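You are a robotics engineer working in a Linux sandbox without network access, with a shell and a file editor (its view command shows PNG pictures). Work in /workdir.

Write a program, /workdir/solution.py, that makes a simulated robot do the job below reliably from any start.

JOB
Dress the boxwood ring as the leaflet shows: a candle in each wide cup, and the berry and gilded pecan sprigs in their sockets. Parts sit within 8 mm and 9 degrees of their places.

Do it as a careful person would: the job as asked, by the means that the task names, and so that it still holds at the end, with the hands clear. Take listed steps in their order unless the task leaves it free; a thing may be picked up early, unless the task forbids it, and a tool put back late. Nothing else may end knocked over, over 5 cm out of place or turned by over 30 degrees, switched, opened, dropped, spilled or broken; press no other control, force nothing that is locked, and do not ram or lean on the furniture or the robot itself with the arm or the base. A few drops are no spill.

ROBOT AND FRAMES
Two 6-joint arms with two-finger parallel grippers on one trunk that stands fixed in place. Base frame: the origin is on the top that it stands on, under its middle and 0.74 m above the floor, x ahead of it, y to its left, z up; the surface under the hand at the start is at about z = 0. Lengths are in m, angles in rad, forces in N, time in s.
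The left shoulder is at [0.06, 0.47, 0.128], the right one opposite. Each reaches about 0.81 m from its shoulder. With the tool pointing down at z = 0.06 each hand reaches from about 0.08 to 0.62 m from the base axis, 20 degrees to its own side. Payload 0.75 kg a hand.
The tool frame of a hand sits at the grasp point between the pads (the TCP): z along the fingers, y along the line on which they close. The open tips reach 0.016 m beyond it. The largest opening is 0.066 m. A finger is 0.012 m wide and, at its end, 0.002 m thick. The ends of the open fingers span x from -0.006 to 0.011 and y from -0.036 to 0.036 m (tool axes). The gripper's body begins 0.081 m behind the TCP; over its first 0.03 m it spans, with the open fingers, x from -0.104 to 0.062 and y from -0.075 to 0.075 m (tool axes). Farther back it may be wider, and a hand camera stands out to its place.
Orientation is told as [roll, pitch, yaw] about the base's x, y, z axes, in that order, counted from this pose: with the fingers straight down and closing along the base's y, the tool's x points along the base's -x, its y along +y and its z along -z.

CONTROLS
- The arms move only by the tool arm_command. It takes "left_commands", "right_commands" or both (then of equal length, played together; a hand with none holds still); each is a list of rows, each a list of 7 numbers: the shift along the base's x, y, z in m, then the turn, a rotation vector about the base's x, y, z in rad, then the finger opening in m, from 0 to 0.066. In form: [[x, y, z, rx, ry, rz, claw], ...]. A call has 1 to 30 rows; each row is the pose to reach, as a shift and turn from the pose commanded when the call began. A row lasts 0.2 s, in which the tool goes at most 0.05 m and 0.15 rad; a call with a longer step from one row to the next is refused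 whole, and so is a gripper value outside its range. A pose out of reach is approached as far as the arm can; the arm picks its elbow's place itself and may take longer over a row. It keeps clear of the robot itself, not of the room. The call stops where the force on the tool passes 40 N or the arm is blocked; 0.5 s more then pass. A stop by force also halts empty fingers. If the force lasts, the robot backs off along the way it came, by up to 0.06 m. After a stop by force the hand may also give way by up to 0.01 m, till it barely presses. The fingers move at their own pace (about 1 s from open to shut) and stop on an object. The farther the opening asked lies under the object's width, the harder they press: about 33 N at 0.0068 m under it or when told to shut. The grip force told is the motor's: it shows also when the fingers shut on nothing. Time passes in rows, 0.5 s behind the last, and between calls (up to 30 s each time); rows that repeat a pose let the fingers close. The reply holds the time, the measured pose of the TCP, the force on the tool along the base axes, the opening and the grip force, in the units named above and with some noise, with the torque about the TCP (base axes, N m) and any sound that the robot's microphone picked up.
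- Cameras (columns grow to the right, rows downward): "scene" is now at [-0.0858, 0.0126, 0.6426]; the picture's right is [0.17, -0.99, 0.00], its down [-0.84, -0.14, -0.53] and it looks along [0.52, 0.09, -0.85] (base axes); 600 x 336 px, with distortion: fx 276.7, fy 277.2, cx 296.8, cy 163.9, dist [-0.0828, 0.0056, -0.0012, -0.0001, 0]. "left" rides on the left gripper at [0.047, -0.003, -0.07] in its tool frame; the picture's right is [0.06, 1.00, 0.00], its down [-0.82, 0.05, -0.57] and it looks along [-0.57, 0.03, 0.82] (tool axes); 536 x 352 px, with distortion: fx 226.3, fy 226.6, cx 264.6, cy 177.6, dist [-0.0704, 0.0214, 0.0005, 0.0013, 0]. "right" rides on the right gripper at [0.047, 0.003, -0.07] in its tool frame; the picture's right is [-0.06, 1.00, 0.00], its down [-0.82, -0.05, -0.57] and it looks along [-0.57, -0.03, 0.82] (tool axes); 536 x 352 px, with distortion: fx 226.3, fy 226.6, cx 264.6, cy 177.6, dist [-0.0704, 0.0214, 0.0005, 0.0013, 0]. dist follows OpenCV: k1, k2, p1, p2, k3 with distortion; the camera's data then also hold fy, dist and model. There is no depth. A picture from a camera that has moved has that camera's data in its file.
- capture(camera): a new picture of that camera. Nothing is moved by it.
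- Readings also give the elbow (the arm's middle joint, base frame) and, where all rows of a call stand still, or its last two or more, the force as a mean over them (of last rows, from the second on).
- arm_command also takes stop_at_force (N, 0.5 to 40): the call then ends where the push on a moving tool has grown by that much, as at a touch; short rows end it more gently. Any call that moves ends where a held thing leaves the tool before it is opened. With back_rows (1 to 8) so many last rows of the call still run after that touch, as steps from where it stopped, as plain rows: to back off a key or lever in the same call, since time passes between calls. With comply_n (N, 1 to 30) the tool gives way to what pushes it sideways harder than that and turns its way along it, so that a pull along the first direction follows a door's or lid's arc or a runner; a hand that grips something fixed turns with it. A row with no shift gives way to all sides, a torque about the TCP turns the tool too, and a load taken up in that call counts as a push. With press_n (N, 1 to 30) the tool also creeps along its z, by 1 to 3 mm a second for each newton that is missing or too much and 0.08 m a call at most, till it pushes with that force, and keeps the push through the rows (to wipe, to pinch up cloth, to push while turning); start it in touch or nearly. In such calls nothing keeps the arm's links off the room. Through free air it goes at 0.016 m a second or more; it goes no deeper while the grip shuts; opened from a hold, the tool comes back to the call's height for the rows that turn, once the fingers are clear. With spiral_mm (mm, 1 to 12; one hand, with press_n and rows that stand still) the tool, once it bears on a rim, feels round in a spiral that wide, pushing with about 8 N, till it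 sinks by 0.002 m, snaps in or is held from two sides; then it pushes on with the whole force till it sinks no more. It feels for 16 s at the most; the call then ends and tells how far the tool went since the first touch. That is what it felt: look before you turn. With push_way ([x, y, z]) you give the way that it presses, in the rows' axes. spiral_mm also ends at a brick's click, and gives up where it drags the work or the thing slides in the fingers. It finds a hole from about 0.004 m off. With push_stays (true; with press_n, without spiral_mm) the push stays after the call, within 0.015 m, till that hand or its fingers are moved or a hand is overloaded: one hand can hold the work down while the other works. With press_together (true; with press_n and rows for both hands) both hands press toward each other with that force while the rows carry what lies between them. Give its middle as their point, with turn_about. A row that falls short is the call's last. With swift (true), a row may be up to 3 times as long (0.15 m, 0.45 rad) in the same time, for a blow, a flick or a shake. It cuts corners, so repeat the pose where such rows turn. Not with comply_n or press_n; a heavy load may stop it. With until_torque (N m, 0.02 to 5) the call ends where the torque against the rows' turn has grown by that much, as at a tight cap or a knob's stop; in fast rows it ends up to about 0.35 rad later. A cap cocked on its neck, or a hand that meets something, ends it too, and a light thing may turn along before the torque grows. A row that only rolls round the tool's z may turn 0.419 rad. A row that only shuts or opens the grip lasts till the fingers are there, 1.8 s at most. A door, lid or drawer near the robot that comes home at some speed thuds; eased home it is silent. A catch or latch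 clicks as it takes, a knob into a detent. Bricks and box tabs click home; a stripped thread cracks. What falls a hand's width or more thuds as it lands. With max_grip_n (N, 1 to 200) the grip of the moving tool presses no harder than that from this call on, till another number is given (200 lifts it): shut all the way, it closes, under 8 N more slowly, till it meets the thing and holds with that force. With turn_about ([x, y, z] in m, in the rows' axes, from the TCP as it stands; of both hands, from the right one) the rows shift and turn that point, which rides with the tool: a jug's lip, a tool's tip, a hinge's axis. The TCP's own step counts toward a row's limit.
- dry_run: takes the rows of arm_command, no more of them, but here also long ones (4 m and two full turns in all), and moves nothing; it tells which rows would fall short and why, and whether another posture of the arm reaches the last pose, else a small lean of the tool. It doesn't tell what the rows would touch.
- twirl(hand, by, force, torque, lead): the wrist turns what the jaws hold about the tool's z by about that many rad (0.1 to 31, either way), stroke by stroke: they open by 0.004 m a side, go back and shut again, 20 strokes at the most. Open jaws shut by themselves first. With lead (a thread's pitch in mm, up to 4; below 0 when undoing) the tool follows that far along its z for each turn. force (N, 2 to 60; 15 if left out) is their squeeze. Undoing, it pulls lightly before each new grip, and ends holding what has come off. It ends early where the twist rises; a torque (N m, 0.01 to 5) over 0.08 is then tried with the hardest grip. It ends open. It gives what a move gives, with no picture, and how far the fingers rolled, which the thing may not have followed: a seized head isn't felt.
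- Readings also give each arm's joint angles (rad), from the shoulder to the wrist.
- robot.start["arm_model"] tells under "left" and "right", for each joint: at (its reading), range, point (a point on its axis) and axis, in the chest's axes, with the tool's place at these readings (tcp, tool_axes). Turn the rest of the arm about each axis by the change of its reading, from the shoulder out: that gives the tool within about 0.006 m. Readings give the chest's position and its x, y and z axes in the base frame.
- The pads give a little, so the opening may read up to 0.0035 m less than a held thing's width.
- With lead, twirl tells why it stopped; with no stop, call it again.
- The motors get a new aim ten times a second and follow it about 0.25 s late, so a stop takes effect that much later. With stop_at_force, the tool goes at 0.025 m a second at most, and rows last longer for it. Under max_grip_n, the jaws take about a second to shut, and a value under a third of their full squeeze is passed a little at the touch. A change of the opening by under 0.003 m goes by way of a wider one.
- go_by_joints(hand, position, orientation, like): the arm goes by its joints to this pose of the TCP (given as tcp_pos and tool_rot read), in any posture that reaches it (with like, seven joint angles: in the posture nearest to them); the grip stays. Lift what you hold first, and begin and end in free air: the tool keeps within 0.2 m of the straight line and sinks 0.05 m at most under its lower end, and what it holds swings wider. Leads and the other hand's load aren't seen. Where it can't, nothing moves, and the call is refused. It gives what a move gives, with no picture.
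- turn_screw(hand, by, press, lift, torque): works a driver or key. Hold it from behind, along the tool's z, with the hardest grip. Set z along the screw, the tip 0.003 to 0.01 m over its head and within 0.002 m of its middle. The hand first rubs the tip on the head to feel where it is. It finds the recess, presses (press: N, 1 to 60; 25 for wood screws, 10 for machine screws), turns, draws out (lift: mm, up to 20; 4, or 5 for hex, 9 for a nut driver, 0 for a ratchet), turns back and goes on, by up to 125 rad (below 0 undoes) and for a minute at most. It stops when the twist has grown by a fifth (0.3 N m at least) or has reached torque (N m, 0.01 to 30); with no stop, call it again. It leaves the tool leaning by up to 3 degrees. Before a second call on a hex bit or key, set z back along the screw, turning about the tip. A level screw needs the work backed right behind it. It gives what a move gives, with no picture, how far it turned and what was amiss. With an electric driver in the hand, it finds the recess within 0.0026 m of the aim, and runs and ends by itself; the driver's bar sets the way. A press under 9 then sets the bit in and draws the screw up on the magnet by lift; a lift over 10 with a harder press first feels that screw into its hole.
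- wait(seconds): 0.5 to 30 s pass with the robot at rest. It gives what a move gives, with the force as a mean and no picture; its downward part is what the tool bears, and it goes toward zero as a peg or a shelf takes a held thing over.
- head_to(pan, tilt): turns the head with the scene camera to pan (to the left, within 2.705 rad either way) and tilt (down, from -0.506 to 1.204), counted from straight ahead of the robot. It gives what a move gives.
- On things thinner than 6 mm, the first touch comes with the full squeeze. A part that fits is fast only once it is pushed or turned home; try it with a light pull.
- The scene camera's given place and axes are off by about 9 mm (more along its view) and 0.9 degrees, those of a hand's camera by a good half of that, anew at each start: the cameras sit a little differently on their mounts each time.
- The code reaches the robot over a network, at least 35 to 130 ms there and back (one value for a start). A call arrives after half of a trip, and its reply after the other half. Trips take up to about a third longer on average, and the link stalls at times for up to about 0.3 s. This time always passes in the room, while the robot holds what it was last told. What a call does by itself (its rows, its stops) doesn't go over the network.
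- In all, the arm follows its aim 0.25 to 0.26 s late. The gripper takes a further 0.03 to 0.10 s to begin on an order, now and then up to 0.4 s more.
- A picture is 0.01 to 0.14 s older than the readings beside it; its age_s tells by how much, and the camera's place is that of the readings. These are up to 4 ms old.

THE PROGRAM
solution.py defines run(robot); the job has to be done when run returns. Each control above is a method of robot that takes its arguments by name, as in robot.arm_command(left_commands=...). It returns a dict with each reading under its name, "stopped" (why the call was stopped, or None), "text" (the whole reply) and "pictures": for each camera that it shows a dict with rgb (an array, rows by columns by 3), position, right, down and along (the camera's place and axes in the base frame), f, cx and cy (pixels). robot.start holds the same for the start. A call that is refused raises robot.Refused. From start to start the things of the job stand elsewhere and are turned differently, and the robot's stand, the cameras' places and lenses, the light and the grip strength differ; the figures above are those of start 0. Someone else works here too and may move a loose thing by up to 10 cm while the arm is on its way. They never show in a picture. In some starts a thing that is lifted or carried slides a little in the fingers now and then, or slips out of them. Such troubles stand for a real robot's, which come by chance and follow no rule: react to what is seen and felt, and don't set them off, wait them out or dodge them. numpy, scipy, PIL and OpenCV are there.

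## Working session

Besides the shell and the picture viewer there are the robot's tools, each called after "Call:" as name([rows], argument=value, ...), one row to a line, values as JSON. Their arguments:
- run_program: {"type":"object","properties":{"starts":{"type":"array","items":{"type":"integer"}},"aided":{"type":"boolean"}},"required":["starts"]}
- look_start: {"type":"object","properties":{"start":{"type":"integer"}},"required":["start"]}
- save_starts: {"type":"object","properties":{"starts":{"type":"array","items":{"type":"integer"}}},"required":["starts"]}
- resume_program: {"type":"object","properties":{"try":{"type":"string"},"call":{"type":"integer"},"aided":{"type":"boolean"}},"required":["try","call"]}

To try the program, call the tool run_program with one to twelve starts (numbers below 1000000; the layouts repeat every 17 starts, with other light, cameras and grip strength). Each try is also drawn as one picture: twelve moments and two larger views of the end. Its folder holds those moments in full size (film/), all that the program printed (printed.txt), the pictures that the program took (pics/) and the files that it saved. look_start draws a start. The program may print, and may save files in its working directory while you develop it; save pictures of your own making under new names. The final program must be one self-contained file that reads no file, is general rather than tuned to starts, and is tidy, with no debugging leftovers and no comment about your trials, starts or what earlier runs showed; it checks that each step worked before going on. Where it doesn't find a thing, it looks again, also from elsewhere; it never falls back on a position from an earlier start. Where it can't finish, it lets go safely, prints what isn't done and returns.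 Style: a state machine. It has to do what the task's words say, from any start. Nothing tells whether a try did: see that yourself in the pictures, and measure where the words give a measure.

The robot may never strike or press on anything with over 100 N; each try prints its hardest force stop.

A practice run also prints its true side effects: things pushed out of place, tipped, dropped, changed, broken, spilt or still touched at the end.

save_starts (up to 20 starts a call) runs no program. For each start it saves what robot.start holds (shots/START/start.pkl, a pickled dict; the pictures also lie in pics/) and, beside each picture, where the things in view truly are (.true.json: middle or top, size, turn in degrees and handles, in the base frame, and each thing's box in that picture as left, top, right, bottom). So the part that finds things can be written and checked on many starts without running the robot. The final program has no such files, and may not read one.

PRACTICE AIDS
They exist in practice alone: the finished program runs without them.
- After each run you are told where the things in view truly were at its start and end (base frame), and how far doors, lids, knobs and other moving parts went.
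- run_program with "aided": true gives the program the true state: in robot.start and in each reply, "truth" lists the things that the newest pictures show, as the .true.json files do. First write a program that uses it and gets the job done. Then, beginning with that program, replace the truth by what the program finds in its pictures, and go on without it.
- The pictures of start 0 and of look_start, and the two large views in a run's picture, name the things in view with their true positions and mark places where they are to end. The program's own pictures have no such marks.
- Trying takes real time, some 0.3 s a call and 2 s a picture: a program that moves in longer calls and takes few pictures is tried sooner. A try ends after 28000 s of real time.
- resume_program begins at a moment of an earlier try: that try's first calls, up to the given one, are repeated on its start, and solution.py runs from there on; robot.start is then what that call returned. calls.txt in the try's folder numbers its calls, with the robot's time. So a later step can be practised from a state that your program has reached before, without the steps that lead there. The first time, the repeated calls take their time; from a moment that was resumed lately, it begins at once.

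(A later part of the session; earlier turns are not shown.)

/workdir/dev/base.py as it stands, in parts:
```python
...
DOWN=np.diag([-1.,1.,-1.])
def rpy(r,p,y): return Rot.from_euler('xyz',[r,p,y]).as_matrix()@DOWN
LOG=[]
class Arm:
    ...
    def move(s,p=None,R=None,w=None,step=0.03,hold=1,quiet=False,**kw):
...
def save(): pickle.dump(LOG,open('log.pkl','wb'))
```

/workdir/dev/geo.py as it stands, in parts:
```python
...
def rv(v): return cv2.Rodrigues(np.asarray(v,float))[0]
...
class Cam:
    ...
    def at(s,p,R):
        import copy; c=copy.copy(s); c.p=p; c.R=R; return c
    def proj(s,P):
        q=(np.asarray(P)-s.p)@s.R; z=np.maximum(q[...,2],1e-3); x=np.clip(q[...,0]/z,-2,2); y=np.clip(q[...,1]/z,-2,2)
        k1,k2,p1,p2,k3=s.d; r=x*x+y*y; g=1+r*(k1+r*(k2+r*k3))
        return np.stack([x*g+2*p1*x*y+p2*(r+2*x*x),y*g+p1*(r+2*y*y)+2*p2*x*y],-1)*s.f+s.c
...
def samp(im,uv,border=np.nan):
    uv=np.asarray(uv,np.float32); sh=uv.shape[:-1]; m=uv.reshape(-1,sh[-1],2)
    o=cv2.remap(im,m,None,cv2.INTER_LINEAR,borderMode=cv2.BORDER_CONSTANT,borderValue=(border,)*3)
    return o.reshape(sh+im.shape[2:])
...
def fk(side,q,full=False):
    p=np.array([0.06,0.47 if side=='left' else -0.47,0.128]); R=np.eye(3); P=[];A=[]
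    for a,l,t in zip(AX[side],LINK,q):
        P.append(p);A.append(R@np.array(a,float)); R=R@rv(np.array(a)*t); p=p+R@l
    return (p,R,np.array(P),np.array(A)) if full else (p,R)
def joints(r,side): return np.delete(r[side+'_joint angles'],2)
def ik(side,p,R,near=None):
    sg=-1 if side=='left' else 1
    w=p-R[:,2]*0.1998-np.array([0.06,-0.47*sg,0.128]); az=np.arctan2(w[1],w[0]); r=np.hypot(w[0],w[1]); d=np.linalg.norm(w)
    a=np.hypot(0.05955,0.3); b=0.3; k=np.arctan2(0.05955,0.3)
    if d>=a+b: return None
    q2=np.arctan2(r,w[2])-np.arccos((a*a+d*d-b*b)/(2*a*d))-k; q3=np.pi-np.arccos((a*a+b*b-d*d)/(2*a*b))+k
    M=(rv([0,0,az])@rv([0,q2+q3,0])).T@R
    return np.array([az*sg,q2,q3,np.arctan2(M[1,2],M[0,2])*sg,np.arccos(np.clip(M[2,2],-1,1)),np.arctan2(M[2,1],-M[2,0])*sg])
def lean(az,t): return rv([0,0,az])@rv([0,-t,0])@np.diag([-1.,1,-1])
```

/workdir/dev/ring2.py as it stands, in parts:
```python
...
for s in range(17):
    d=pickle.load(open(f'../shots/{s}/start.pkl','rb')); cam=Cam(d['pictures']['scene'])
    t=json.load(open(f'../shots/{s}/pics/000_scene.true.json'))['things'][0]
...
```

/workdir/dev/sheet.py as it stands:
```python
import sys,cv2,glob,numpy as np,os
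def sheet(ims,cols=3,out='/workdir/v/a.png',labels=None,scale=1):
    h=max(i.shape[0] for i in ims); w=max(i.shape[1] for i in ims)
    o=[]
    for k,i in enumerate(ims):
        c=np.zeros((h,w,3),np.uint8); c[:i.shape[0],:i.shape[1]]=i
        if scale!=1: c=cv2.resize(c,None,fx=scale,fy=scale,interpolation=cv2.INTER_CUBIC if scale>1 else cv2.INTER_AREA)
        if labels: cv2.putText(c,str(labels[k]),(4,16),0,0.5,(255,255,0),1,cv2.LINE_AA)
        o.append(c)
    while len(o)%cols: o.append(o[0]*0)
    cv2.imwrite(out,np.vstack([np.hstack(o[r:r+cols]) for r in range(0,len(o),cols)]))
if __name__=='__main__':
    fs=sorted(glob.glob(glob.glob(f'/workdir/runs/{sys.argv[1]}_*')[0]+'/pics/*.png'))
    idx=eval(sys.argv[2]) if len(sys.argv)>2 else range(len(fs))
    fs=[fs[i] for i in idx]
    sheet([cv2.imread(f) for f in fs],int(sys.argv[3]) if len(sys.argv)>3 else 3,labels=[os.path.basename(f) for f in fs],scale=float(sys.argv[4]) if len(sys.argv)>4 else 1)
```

```bash
cd /workdir/dev; python3 -c "import matplotlib; print(matplotlib.__version__)"; cat > plot.py <<'EOF'
import numpy as np,cv2
from sheet import sheet
COL=[(0,0,220),(0,160,0),(220,0,0),(0,160,220),(200,0,200),(160,160,0),(0,0,0),(120,120,120)]
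def scatter(sets,title='',w=420,h=300,line=False):
    im=np.full((h,w,3),255,np.uint8); A=np.vstack([np.column_stack(s) for s in sets]); lo=A.min(0); hi=A.max(0)+1e-9
    f=lambda x,y:(int(40+(x-lo[0])/(hi[0]-lo[0])*(w-50)),int(h-20-(y-lo[1])/(hi[1]-lo[1])*(h-40)))
    cv2.line(im,f(lo[0],0),f(hi[0],0),(200,200,200)); cv2.line(im,f(0,lo[1]),f(0,hi[1]),(200,200,200))
    for k,s in enumerate(sets):
        for x,y in zip(*s): cv2.circle(im,f(x,y),2,COL[k%8],-1)
        if line: cv2.polylines(im,[np.array([f(x,y) for x,y in zip(*s)])],False,COL[k%8])
    T=lambda t,p:cv2.putText(im,t,p,0,0.4,(0,0,0),1,cv2.LINE_AA)
    T(title,(w//2-40,12));T(f'{hi[1]:.3g}',(0,24));T(f'{lo[1]:.3g}',(0,h-20));T(f'{lo[0]:.3g}',(30,h-4));T(f'{hi[0]:.3g}',(w-40,h-4))
    return im
EOF
cat > fr.py <<'EOF'
from geo import *
from plot import *
D=[]
for s in (4,11):
    L=[l for l in pickle.load(open(f'../runs/006_start{s}/log.pkl','rb')) if l[0]=='move']
    g=-1;prev=None;rows=[]
    for l in L:
        qc=ik(l[1],l[2],l[3]); q=joints(l[5],l[1])
        if prev is None or np.abs(qc-prev[0]).max()>0.2: g+=1; rows.append([]); prev=(qc,q); print('arrive',((q-qc)*1e3).round(0)); continue
        if np.abs(qc-prev[0]).max()<1e-9 and s==4 and len(rows[-1])<4: print('   still',((q-qc)*1e3).round(0))
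        rows[-1].append(np.r_[qc-prev[1],q-qc,q-prev[1]]); prev=(qc,q)
    D+=[np.array(r)*1e3 for r in rows]
sheet([scatter([(d[:,j],d[:,6+j]) for d in D],f'j{j+1} err vs cmd-qprev') for j in range(6)])
EOF
python3 fr.py
```

```text
arrive [-2. 17. -2.  1.  6. -0.]
   still [-2. 17. -2. -1.  6. -0.]
   still [-2. 17.  0. -1.  6. -0.]
   still [-2. 17.  0. -1.  6. -0.]
arrive [-5.  6. 33. -4. -7.  9.]
   still [-5.  6. 33. -4. -7.  9.]
   still [-5.  6. 31. -4. -7.  9.]
   still [-5.  8. 29. -2. -7.  9.]
arrive [  8.  16.   9.  -3. -11.   4.]
   still [  8.  16.  10.  -3. -11.   4.]
   still [  7.  16.  10.  -3. -11.   4.]
   still [  7.  16.  10.  -3. -11.   4.]
arrive [-0.  4. 19.  0.  7. -2.]
   still [-0.  4. 19.  0.  7. -2.]
   still [-0.  5. 18.  0.  7. -2.]
   still [-0.  5. 18.  0.  7. -2.]
arrive [-3. 17. -2.  1. 12. -3.]
arrive [ 0.  8. 21. -5. -0. 14.]
arrive [ 5. 13.  0.  0.  3. -0.]
arrive [-0.  5. 18.  5.  3. -5.]Traceback (most recent call last):
  File "<string>", line 1, in <module>
    import matplotlib; print(matplotlib.__version__)
    ^^^^^^^^^^^^^^^^^
ModuleNotFoundError: No module named 'matplotlib'
```

View /workdir/v/a.png

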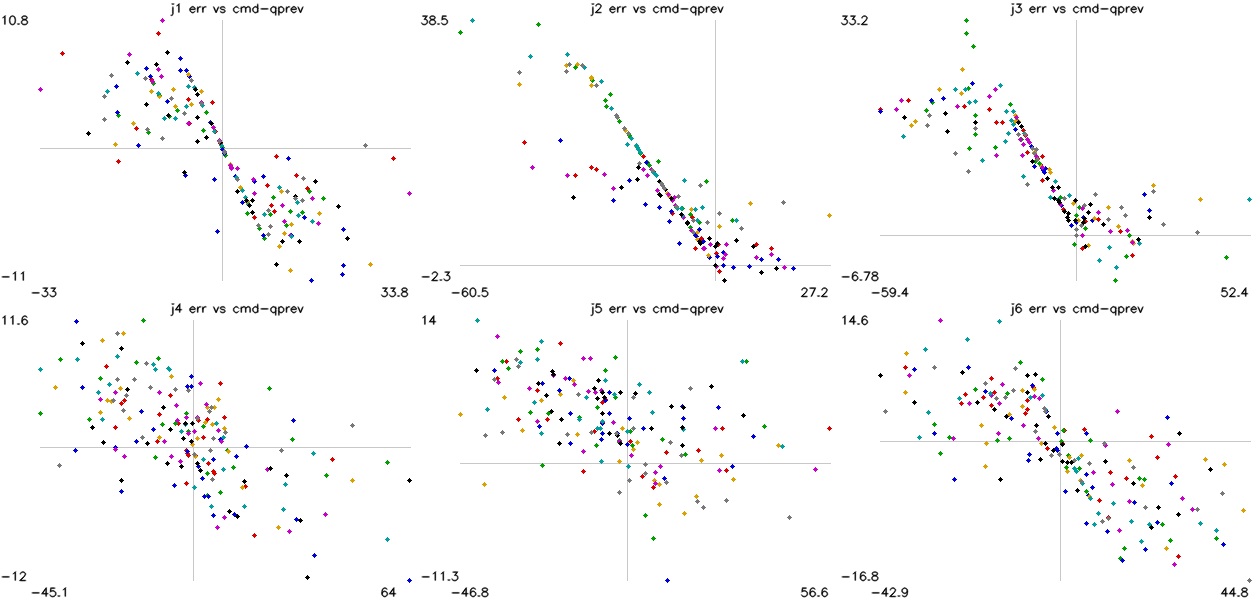

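```bash
cd /workdir; cat dev/geo.py dev/base.py - > solution.py <<'EOF'
def run(robot):
    L=Arm(robot,'left'); R=Arm(robot,'right')
    LOG.append(('start',robot.start))
    try:
        for A,p,az in((R,[0.33,-0.25,0.22],0.6),):
            Rm=lean(az,0.5)
            r=robot.go_by_joints(hand=A.side,position=p,orientation=list(Rot.from_matrix(Rm@DOWN).as_euler('xyz')))
            A.p=np.array(p); A.R=Rm; A.last=r
        for A,p,az in((R,[0.25,-0.28,0.2],0.6),(R,[0.25,0.06,0.18],1.2)):
            A.move(p,lean(az,0.5),quiet=True); q=ik(A.side,A.p,A.R)
            for st,n,stp in((0.003,18,0.01),(-0.003,25,0.01),(0.012,8,0.002),(-0.012,8,0.002),(0.012,8,0.05),(-0.012,8,0.05)):
                for k in range(n):
                    q=q+st*np.array([1,1,-1,1,1,1]); A.move(*fk(A.side,q),quiet=True,hold=0,step=stp)
    finally: save()
EOF
```

```text
(no output)
```

Call:
run_program(starts=[6], aided=true)

```text
start 6: the program ran to its end; ended at 142 s after 153 calls; force stops 0; side effects: none; picture: runs/007_start6/film.png
truly, at the start (base frame, m): boxwood ring middle [0.27, 0.007, 0.023], turned -77.0 degrees; berry sprig middle [0.216, -0.238, 0.046], turned -98.0 degrees; berry sprig middle [0.206, -0.312, 0.046], turned -98.0 degrees; berry sprig middle [0.196, -0.385, 0.046], turned -98.0 degrees; gilded pecan sprig middle [0.289, -0.248, 0.046], turned -98.0 degrees; gilded pecan sprig middle [0.279, -0.322, 0.046], turned -98.0 degrees; gilded pecan sprig middle [0.269, -0.395, 0.046], turned -98.0 degrees; short candle middle [0.122, 0.353, 0.055], turned -61.0 degrees; short candle middle [0.154, 0.293, 0.055], turned -61.0 degrees; short candle middle [0.187, 0.233, 0.055], turned -61.0 degrees; sprig block middle [0.242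, -0.317, 0.013], turned -98.0 degrees; candle block middle [0.154, 0.293, 0.013], turned -61.0 degrees
truly, at the end (base frame, m): boxwood ring middle [0.27, 0.007, 0.023], turned -77.0 degrees; berry sprig middle [0.216, -0.238, 0.046], turned -98.0 degrees; berry sprig middle [0.206, -0.312, 0.046], turned -98.0 degrees; berry sprig middle [0.196, -0.385, 0.046], turned -98.0 degrees; gilded pecan sprig middle [0.289, -0.248, 0.046], turned -98.0 degrees; gilded pecan sprig middle [0.279, -0.322, 0.046], turned -98.0 degrees; gilded pecan sprig middle [0.269, -0.395, 0.046], turned -98.0 degrees; short candle middle [0.122, 0.353, 0.055], turned -61.0 degrees; short candle middle [0.154, 0.293, 0.055], turned -61.0 degrees; short candle middle [0.187, 0.233, 0.055], turned -61.0 degrees; candle block middle [0.154, 0.293, 0.013], turned -61.0 degrees; candle ring leaflet middle [0.558, -0.046, 0.133], turned -96.0 degrees; sprig block middle [0.242, -0.317, 0.013], turned -98.0 degrees
```

```bash
cd /workdir/dev; cat > fr2.py <<'EOF'
from geo import *
from base import rpy
from plot import *
L=[l for l in pickle.load(open(f'../runs/007_start6/log.pkl','rb')) if l[0]=='move']
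qc=np.array([ik(l[1],l[2],l[3]) for l in L]); q=np.array([ik(l[1],np.array(l[5]['right_tcp_pos']),rpy(*l[5]['right_tool_rot'])) for l in L]); qj=np.array([joints(l[5],l[1]) for l in L])
tau=[]
for l,a in zip(L,q):
    p,R,P,A=fk('right',a,True); J=np.vstack([np.cross(A,p-P).T,A.T]); tau.append(J.T@np.r_[l[5]['right_ft_force'],l[5]['right_wrist_torque']])
tau=np.array(tau)
n=np.arange(len(L))
sheet([scatter([(n,(q-qc)[:,j]*1e3)],f'j{j+1}',560,260,True) for j in range(6)]+[scatter([((q-qc)[:,j]*1e3,tau[:,j])],f'j{j+1} tau vs err',560,260) for j in range(3)])
EOF
python3 fr2.py
```

```text
(no output)
```

View /workdir/v/a.png

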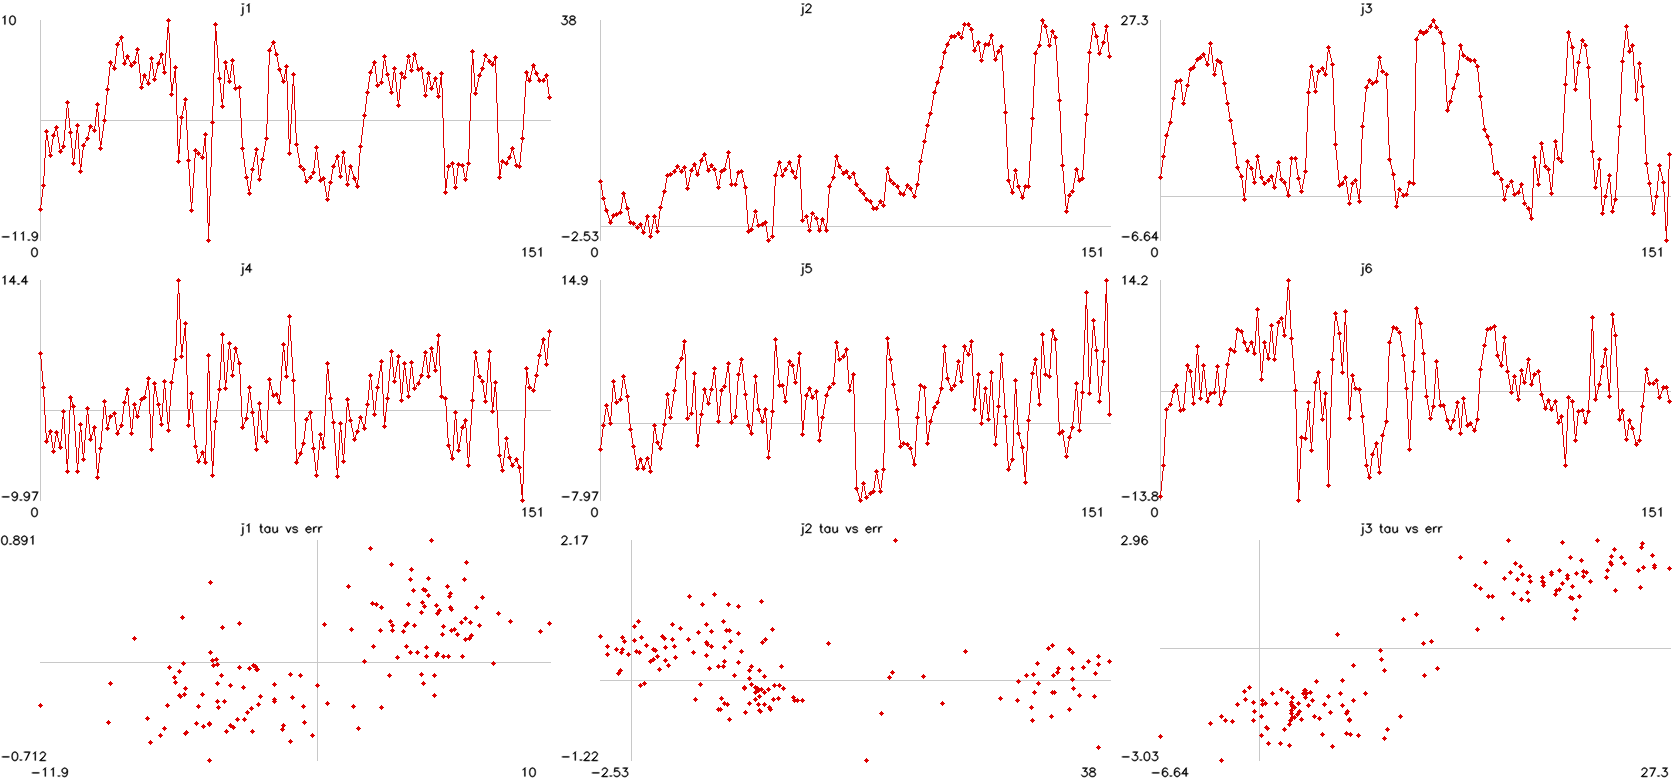

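```bash
cd /workdir/dev; python3 -c "
from geo import *
from sheet import sheet
ims=[]
for s in (4,11):
    L=[l for l in pickle.load(open(f'../runs/006_start{s}/log.pkl','rb')) if l[0]=='cap']
    ims+=[l[3]['pictures']['right']['rgb'][100:260,150:390,::-1] for l in L[::2]]
sheet(ims,3,scale=2.4)
"
```

```text
(no output)
```

View /workdir/v/a.png

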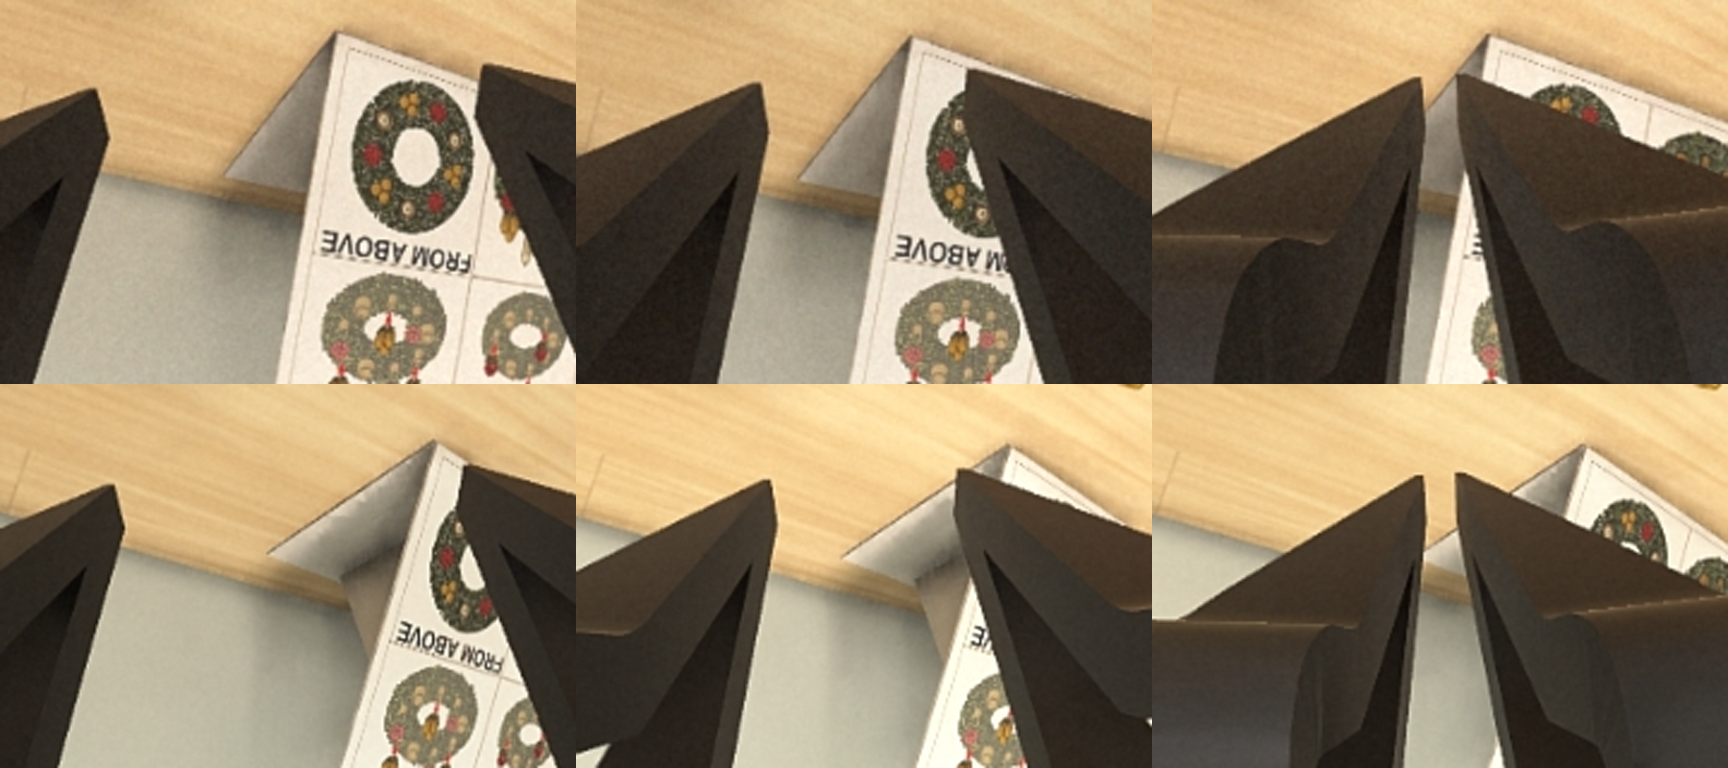

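```bash
cd /workdir/dev; cat > fing.py <<'EOF'
from geo import *
from base import rpy
from sheet import sheet
def toolcam(pic,read,side):
    c=Cam(pic); p=np.array(read[side+'_tcp_pos']); R=rpy(*read[side+'_tool_rot']); return c.at(R.T@(c.p-p),R.T@c.R)
G=[]
for s in range(17):
    d=pickle.load(open(f'../shots/{s}/start.pkl','rb'))
    for side in('left','right'): G.append([(toolcam(d['pictures'][side],d,side),d[side+'_width'])])
for s in (4,11):
    for l in pickle.load(open(f'../runs/006_start{s}/log.pkl','rb')):
        if l[0]=='move': last=l[5]
        if l[0]=='cap' and last['right_width']>0.015: G[2*s+1].append((toolcam(l[3]['pictures']['right'],last,'right'),last['right_width']))
V=np.array([(0.016,0.018,-0.015),(0.005,0.002,0.016),(0.005,0,0.016),(-0.005,0,0.016),(-0.016,0,-0.02)])
N=[14,1,6,14]
def pts(V,w):
    P=np.vstack([a+(b-a)*((np.arange(n)+1)/(n+1))[:,None] for a,b,n in zip(V,V[1:],N)]); T=np.repeat(np.diff(V,axis=0),N,0); T/=np.linalg.norm(T,axis=1)[:,None]
    P=P+[0,w/2,0]; m=np.array([1,-1,1]); return np.vstack([P,P*m]),np.vstack([T,-T*m])
def norm(c,P,T):
    u=c.proj(P); t=c.proj(P+T*1e-4)-u; t/=np.linalg.norm(t,axis=-1)[...,None]; return u,np.stack([-t[...,1],t[...,0]],-1)
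def lum(c): return np.log(c.rgb.astype(np.float32).mean(2)+20)
def mv(c,x): return c.at(c.p+x[:3],rv(x[3:])@c.R)
X=np.zeros((len(G),6))
g=np.arange(-12,12.1,1.5)*1e-3; S=np.stack(np.meshgrid(g,g,g),-1).reshape(-1,3)
for i,grp in enumerate(G):
    c,w=grp[0]; P,T=pts(V,w); k=np.r_[8:26,43:61]; P=P[k];T=T[k]; u,n=norm(c,P[None]-S[:,None],T[None]); Lm=lum(c)
    X[i,:3]=S[(np.clip(samp(Lm,u+2*n,0)-samp(Lm,u-2*n,0),-1,0.8).mean(1)-1e2*(S**2).sum(1)).argmax()]
for it,rg in enumerate((12,8,5,3,3)):
    obs=[]
    for i,grp in enumerate(G):
        for c,w in grp:
            u,n=norm(mv(c,X[i]),*pts(V,w)); t=np.arange(-rg,rg+.01,0.1); v=samp(c.rgb.astype(np.float32).mean(2),u[:,None]+n[:,None]*t[None,:,None],0)
            gr=ndi.gaussian_filter1d(v,7,axis=1,order=1); j=gr.argmax(1); ok=(gr.max(1)>2)&(v[:,0]<75); obs.append((i,c,w,ok,u+n*t[j][:,None],n))
    def res(x):
        V=x[:15].reshape(5,3); Y=x[15:].reshape(-1,6)
        return np.concatenate([((mv(c,Y[i]).proj(pts(V,w)[0])-u)*n).sum(1)[ok]/0.5 for i,c,w,ok,u,n in obs]+[(Y/np.array([.004]*3+[.007]*3)).ravel()*0.5,(V[:,2]-[-.015,.016,.016,.016,-.02])/[1e-4,1e-3,1e-3,1e-3,1e-4],(V[2:,1])/1e-3])
    r=least_squares(res,np.r_[V.ravel(),X.ravel()],loss='soft_l1',x_scale=1e-3,max_nfev=12); V=r.x[:15].reshape(5,3); X=r.x[15:].reshape(-1,6)
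    print(np.median(abs(r.fun))*.5)
print(V); print(X.mean(0),X.std(0)); print((X[[4,5,14,15,26,27]]*1e3).round(1))
ims=[]
for i,c,w,ok,u,n in obs[::3][:12]:
    im=c.rgb[...,::-1].copy()
    for p in mv(c,X[i]).proj(pts(V,w)[0]): im[int(p[1]+.5)%352,int(p[0]+.5)%536]=(255,0,255)
    ims.append(im[90:290,70:470])
sheet(ims,4)
EOF
time python3 fing.py
```

```text
0.18055270848559202
0.14906949837183853
0.12712132131922577
0.09276515027270074
0.09628377407609315
[[ 0.0131  0.0152 -0.015 ]
 [ 0.0069  0.0016  0.0162]
 [ 0.0068  0.      0.0163]
 [-0.0028 -0.0002  0.0157]
 [-0.0163  0.0036 -0.02  ]]
[-0.0001 -0.0007 -0.0007 -0.0024  0.0006  0.0001] [0.0035 0.0032 0.0042 0.0077 0.0048 0.0059]
[[-2.8 -2.1  4.2 -5.7 -5.4 -5.8]
 [-5.6  0.8  1.7 -5.1  0.3  0.4]
 [ 5.2 -2.  -6.8 -0.8 -3.5  0.8]
 [ 2.6 -0.7  1.8  4.1  1.8 11.4]
 [ 3.1  1.6 -3.  -5.5  4.4 -9.4]
 [-6.4  2.1  2.4  2.7  9.9  8.3]]
real	0m35.127s
user	0m43.719s
sys	0m0.180s
```

View /workdir/v/a.png

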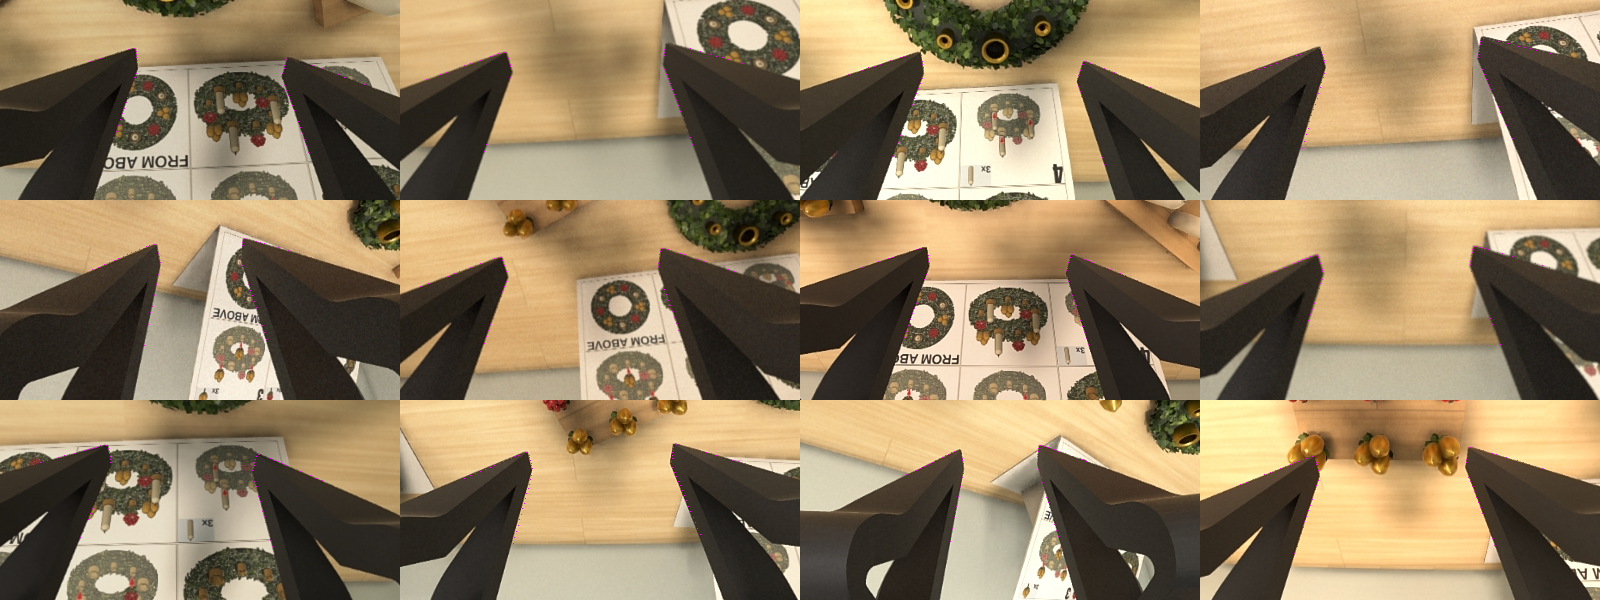

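```bash
cd /workdir/dev; cat > fr3.py <<'EOF'
from geo import *
from base import rpy
import glob
rows=[]
for f in glob.glob('../runs/00[67]_*/log.pkl'):
    L=[l for l in pickle.load(open(f,'rb')) if l[0]=='move']; prev=None
    for l in L:
        s=l[1]; qc=ik(s,l[2],l[3]); q=ik(s,np.array(l[5][s+'_tcp_pos']),rpy(*l[5][s+'_tool_rot']))
        p,R,P,A=fk(s,q,True); lev=lambda j,X:A[j]@np.cross(X-P[j],[0,0,-1])
        if prev is not None: rows.append((q-qc,q-prev,[0,lev(1,P[3]),lev(2,P[5]),lev(3,p),lev(4,p),0]))
        prev=q
E,D,T=[np.array(a) for a in zip(*rows)]
for j in range(6):
    for sg in(1,-1):
        m=sg*D[:,j]>0.003; A=np.column_stack([np.ones(m.sum()),T[m,j]]); c=np.linalg.lstsq(A,E[m,j],rcond=1e-2)[0]; print(j+1,sg,m.sum(),c*1e3,(A@c-E[m,j]).std().round(4),T[m,j].min().round(2),T[m,j].max().round(2))
EOF
python3 fr3.py
```

```text
1 1 104 [-4.0159  0.    ] 0.0025 0.0 0.0
1 -1 106 [3.9074 0.    ] 0.0026 0.0 0.0
2 1 85 [-1.397  24.5819] 0.0022 0.07 0.39
2 -1 70 [ 3.1788 82.7423] 0.0024 0.07 0.39
3 1 99 [2.0319 0.6943] 0.0032 0.32 0.35
3 -1 93 [17.2693  5.9296] 0.0041 0.33 0.36
4 1 124 [-1.9543 32.9812] 0.0042 -0.04 0.05
4 -1 127 [ 2.6285 10.2031] 0.0038 -0.03 0.06
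5 1 123 [-6.4104 88.0447] 0.0039 0.05 0.1
5 -1 129 [-1.9184 79.0487] 0.0036 0.05 0.1
6 1 119 [-3.249  0.   ] 0.0054 0.0 0.0
6 -1 133 [3.4455 0.    ] 0.0049 0.0 0.0
```

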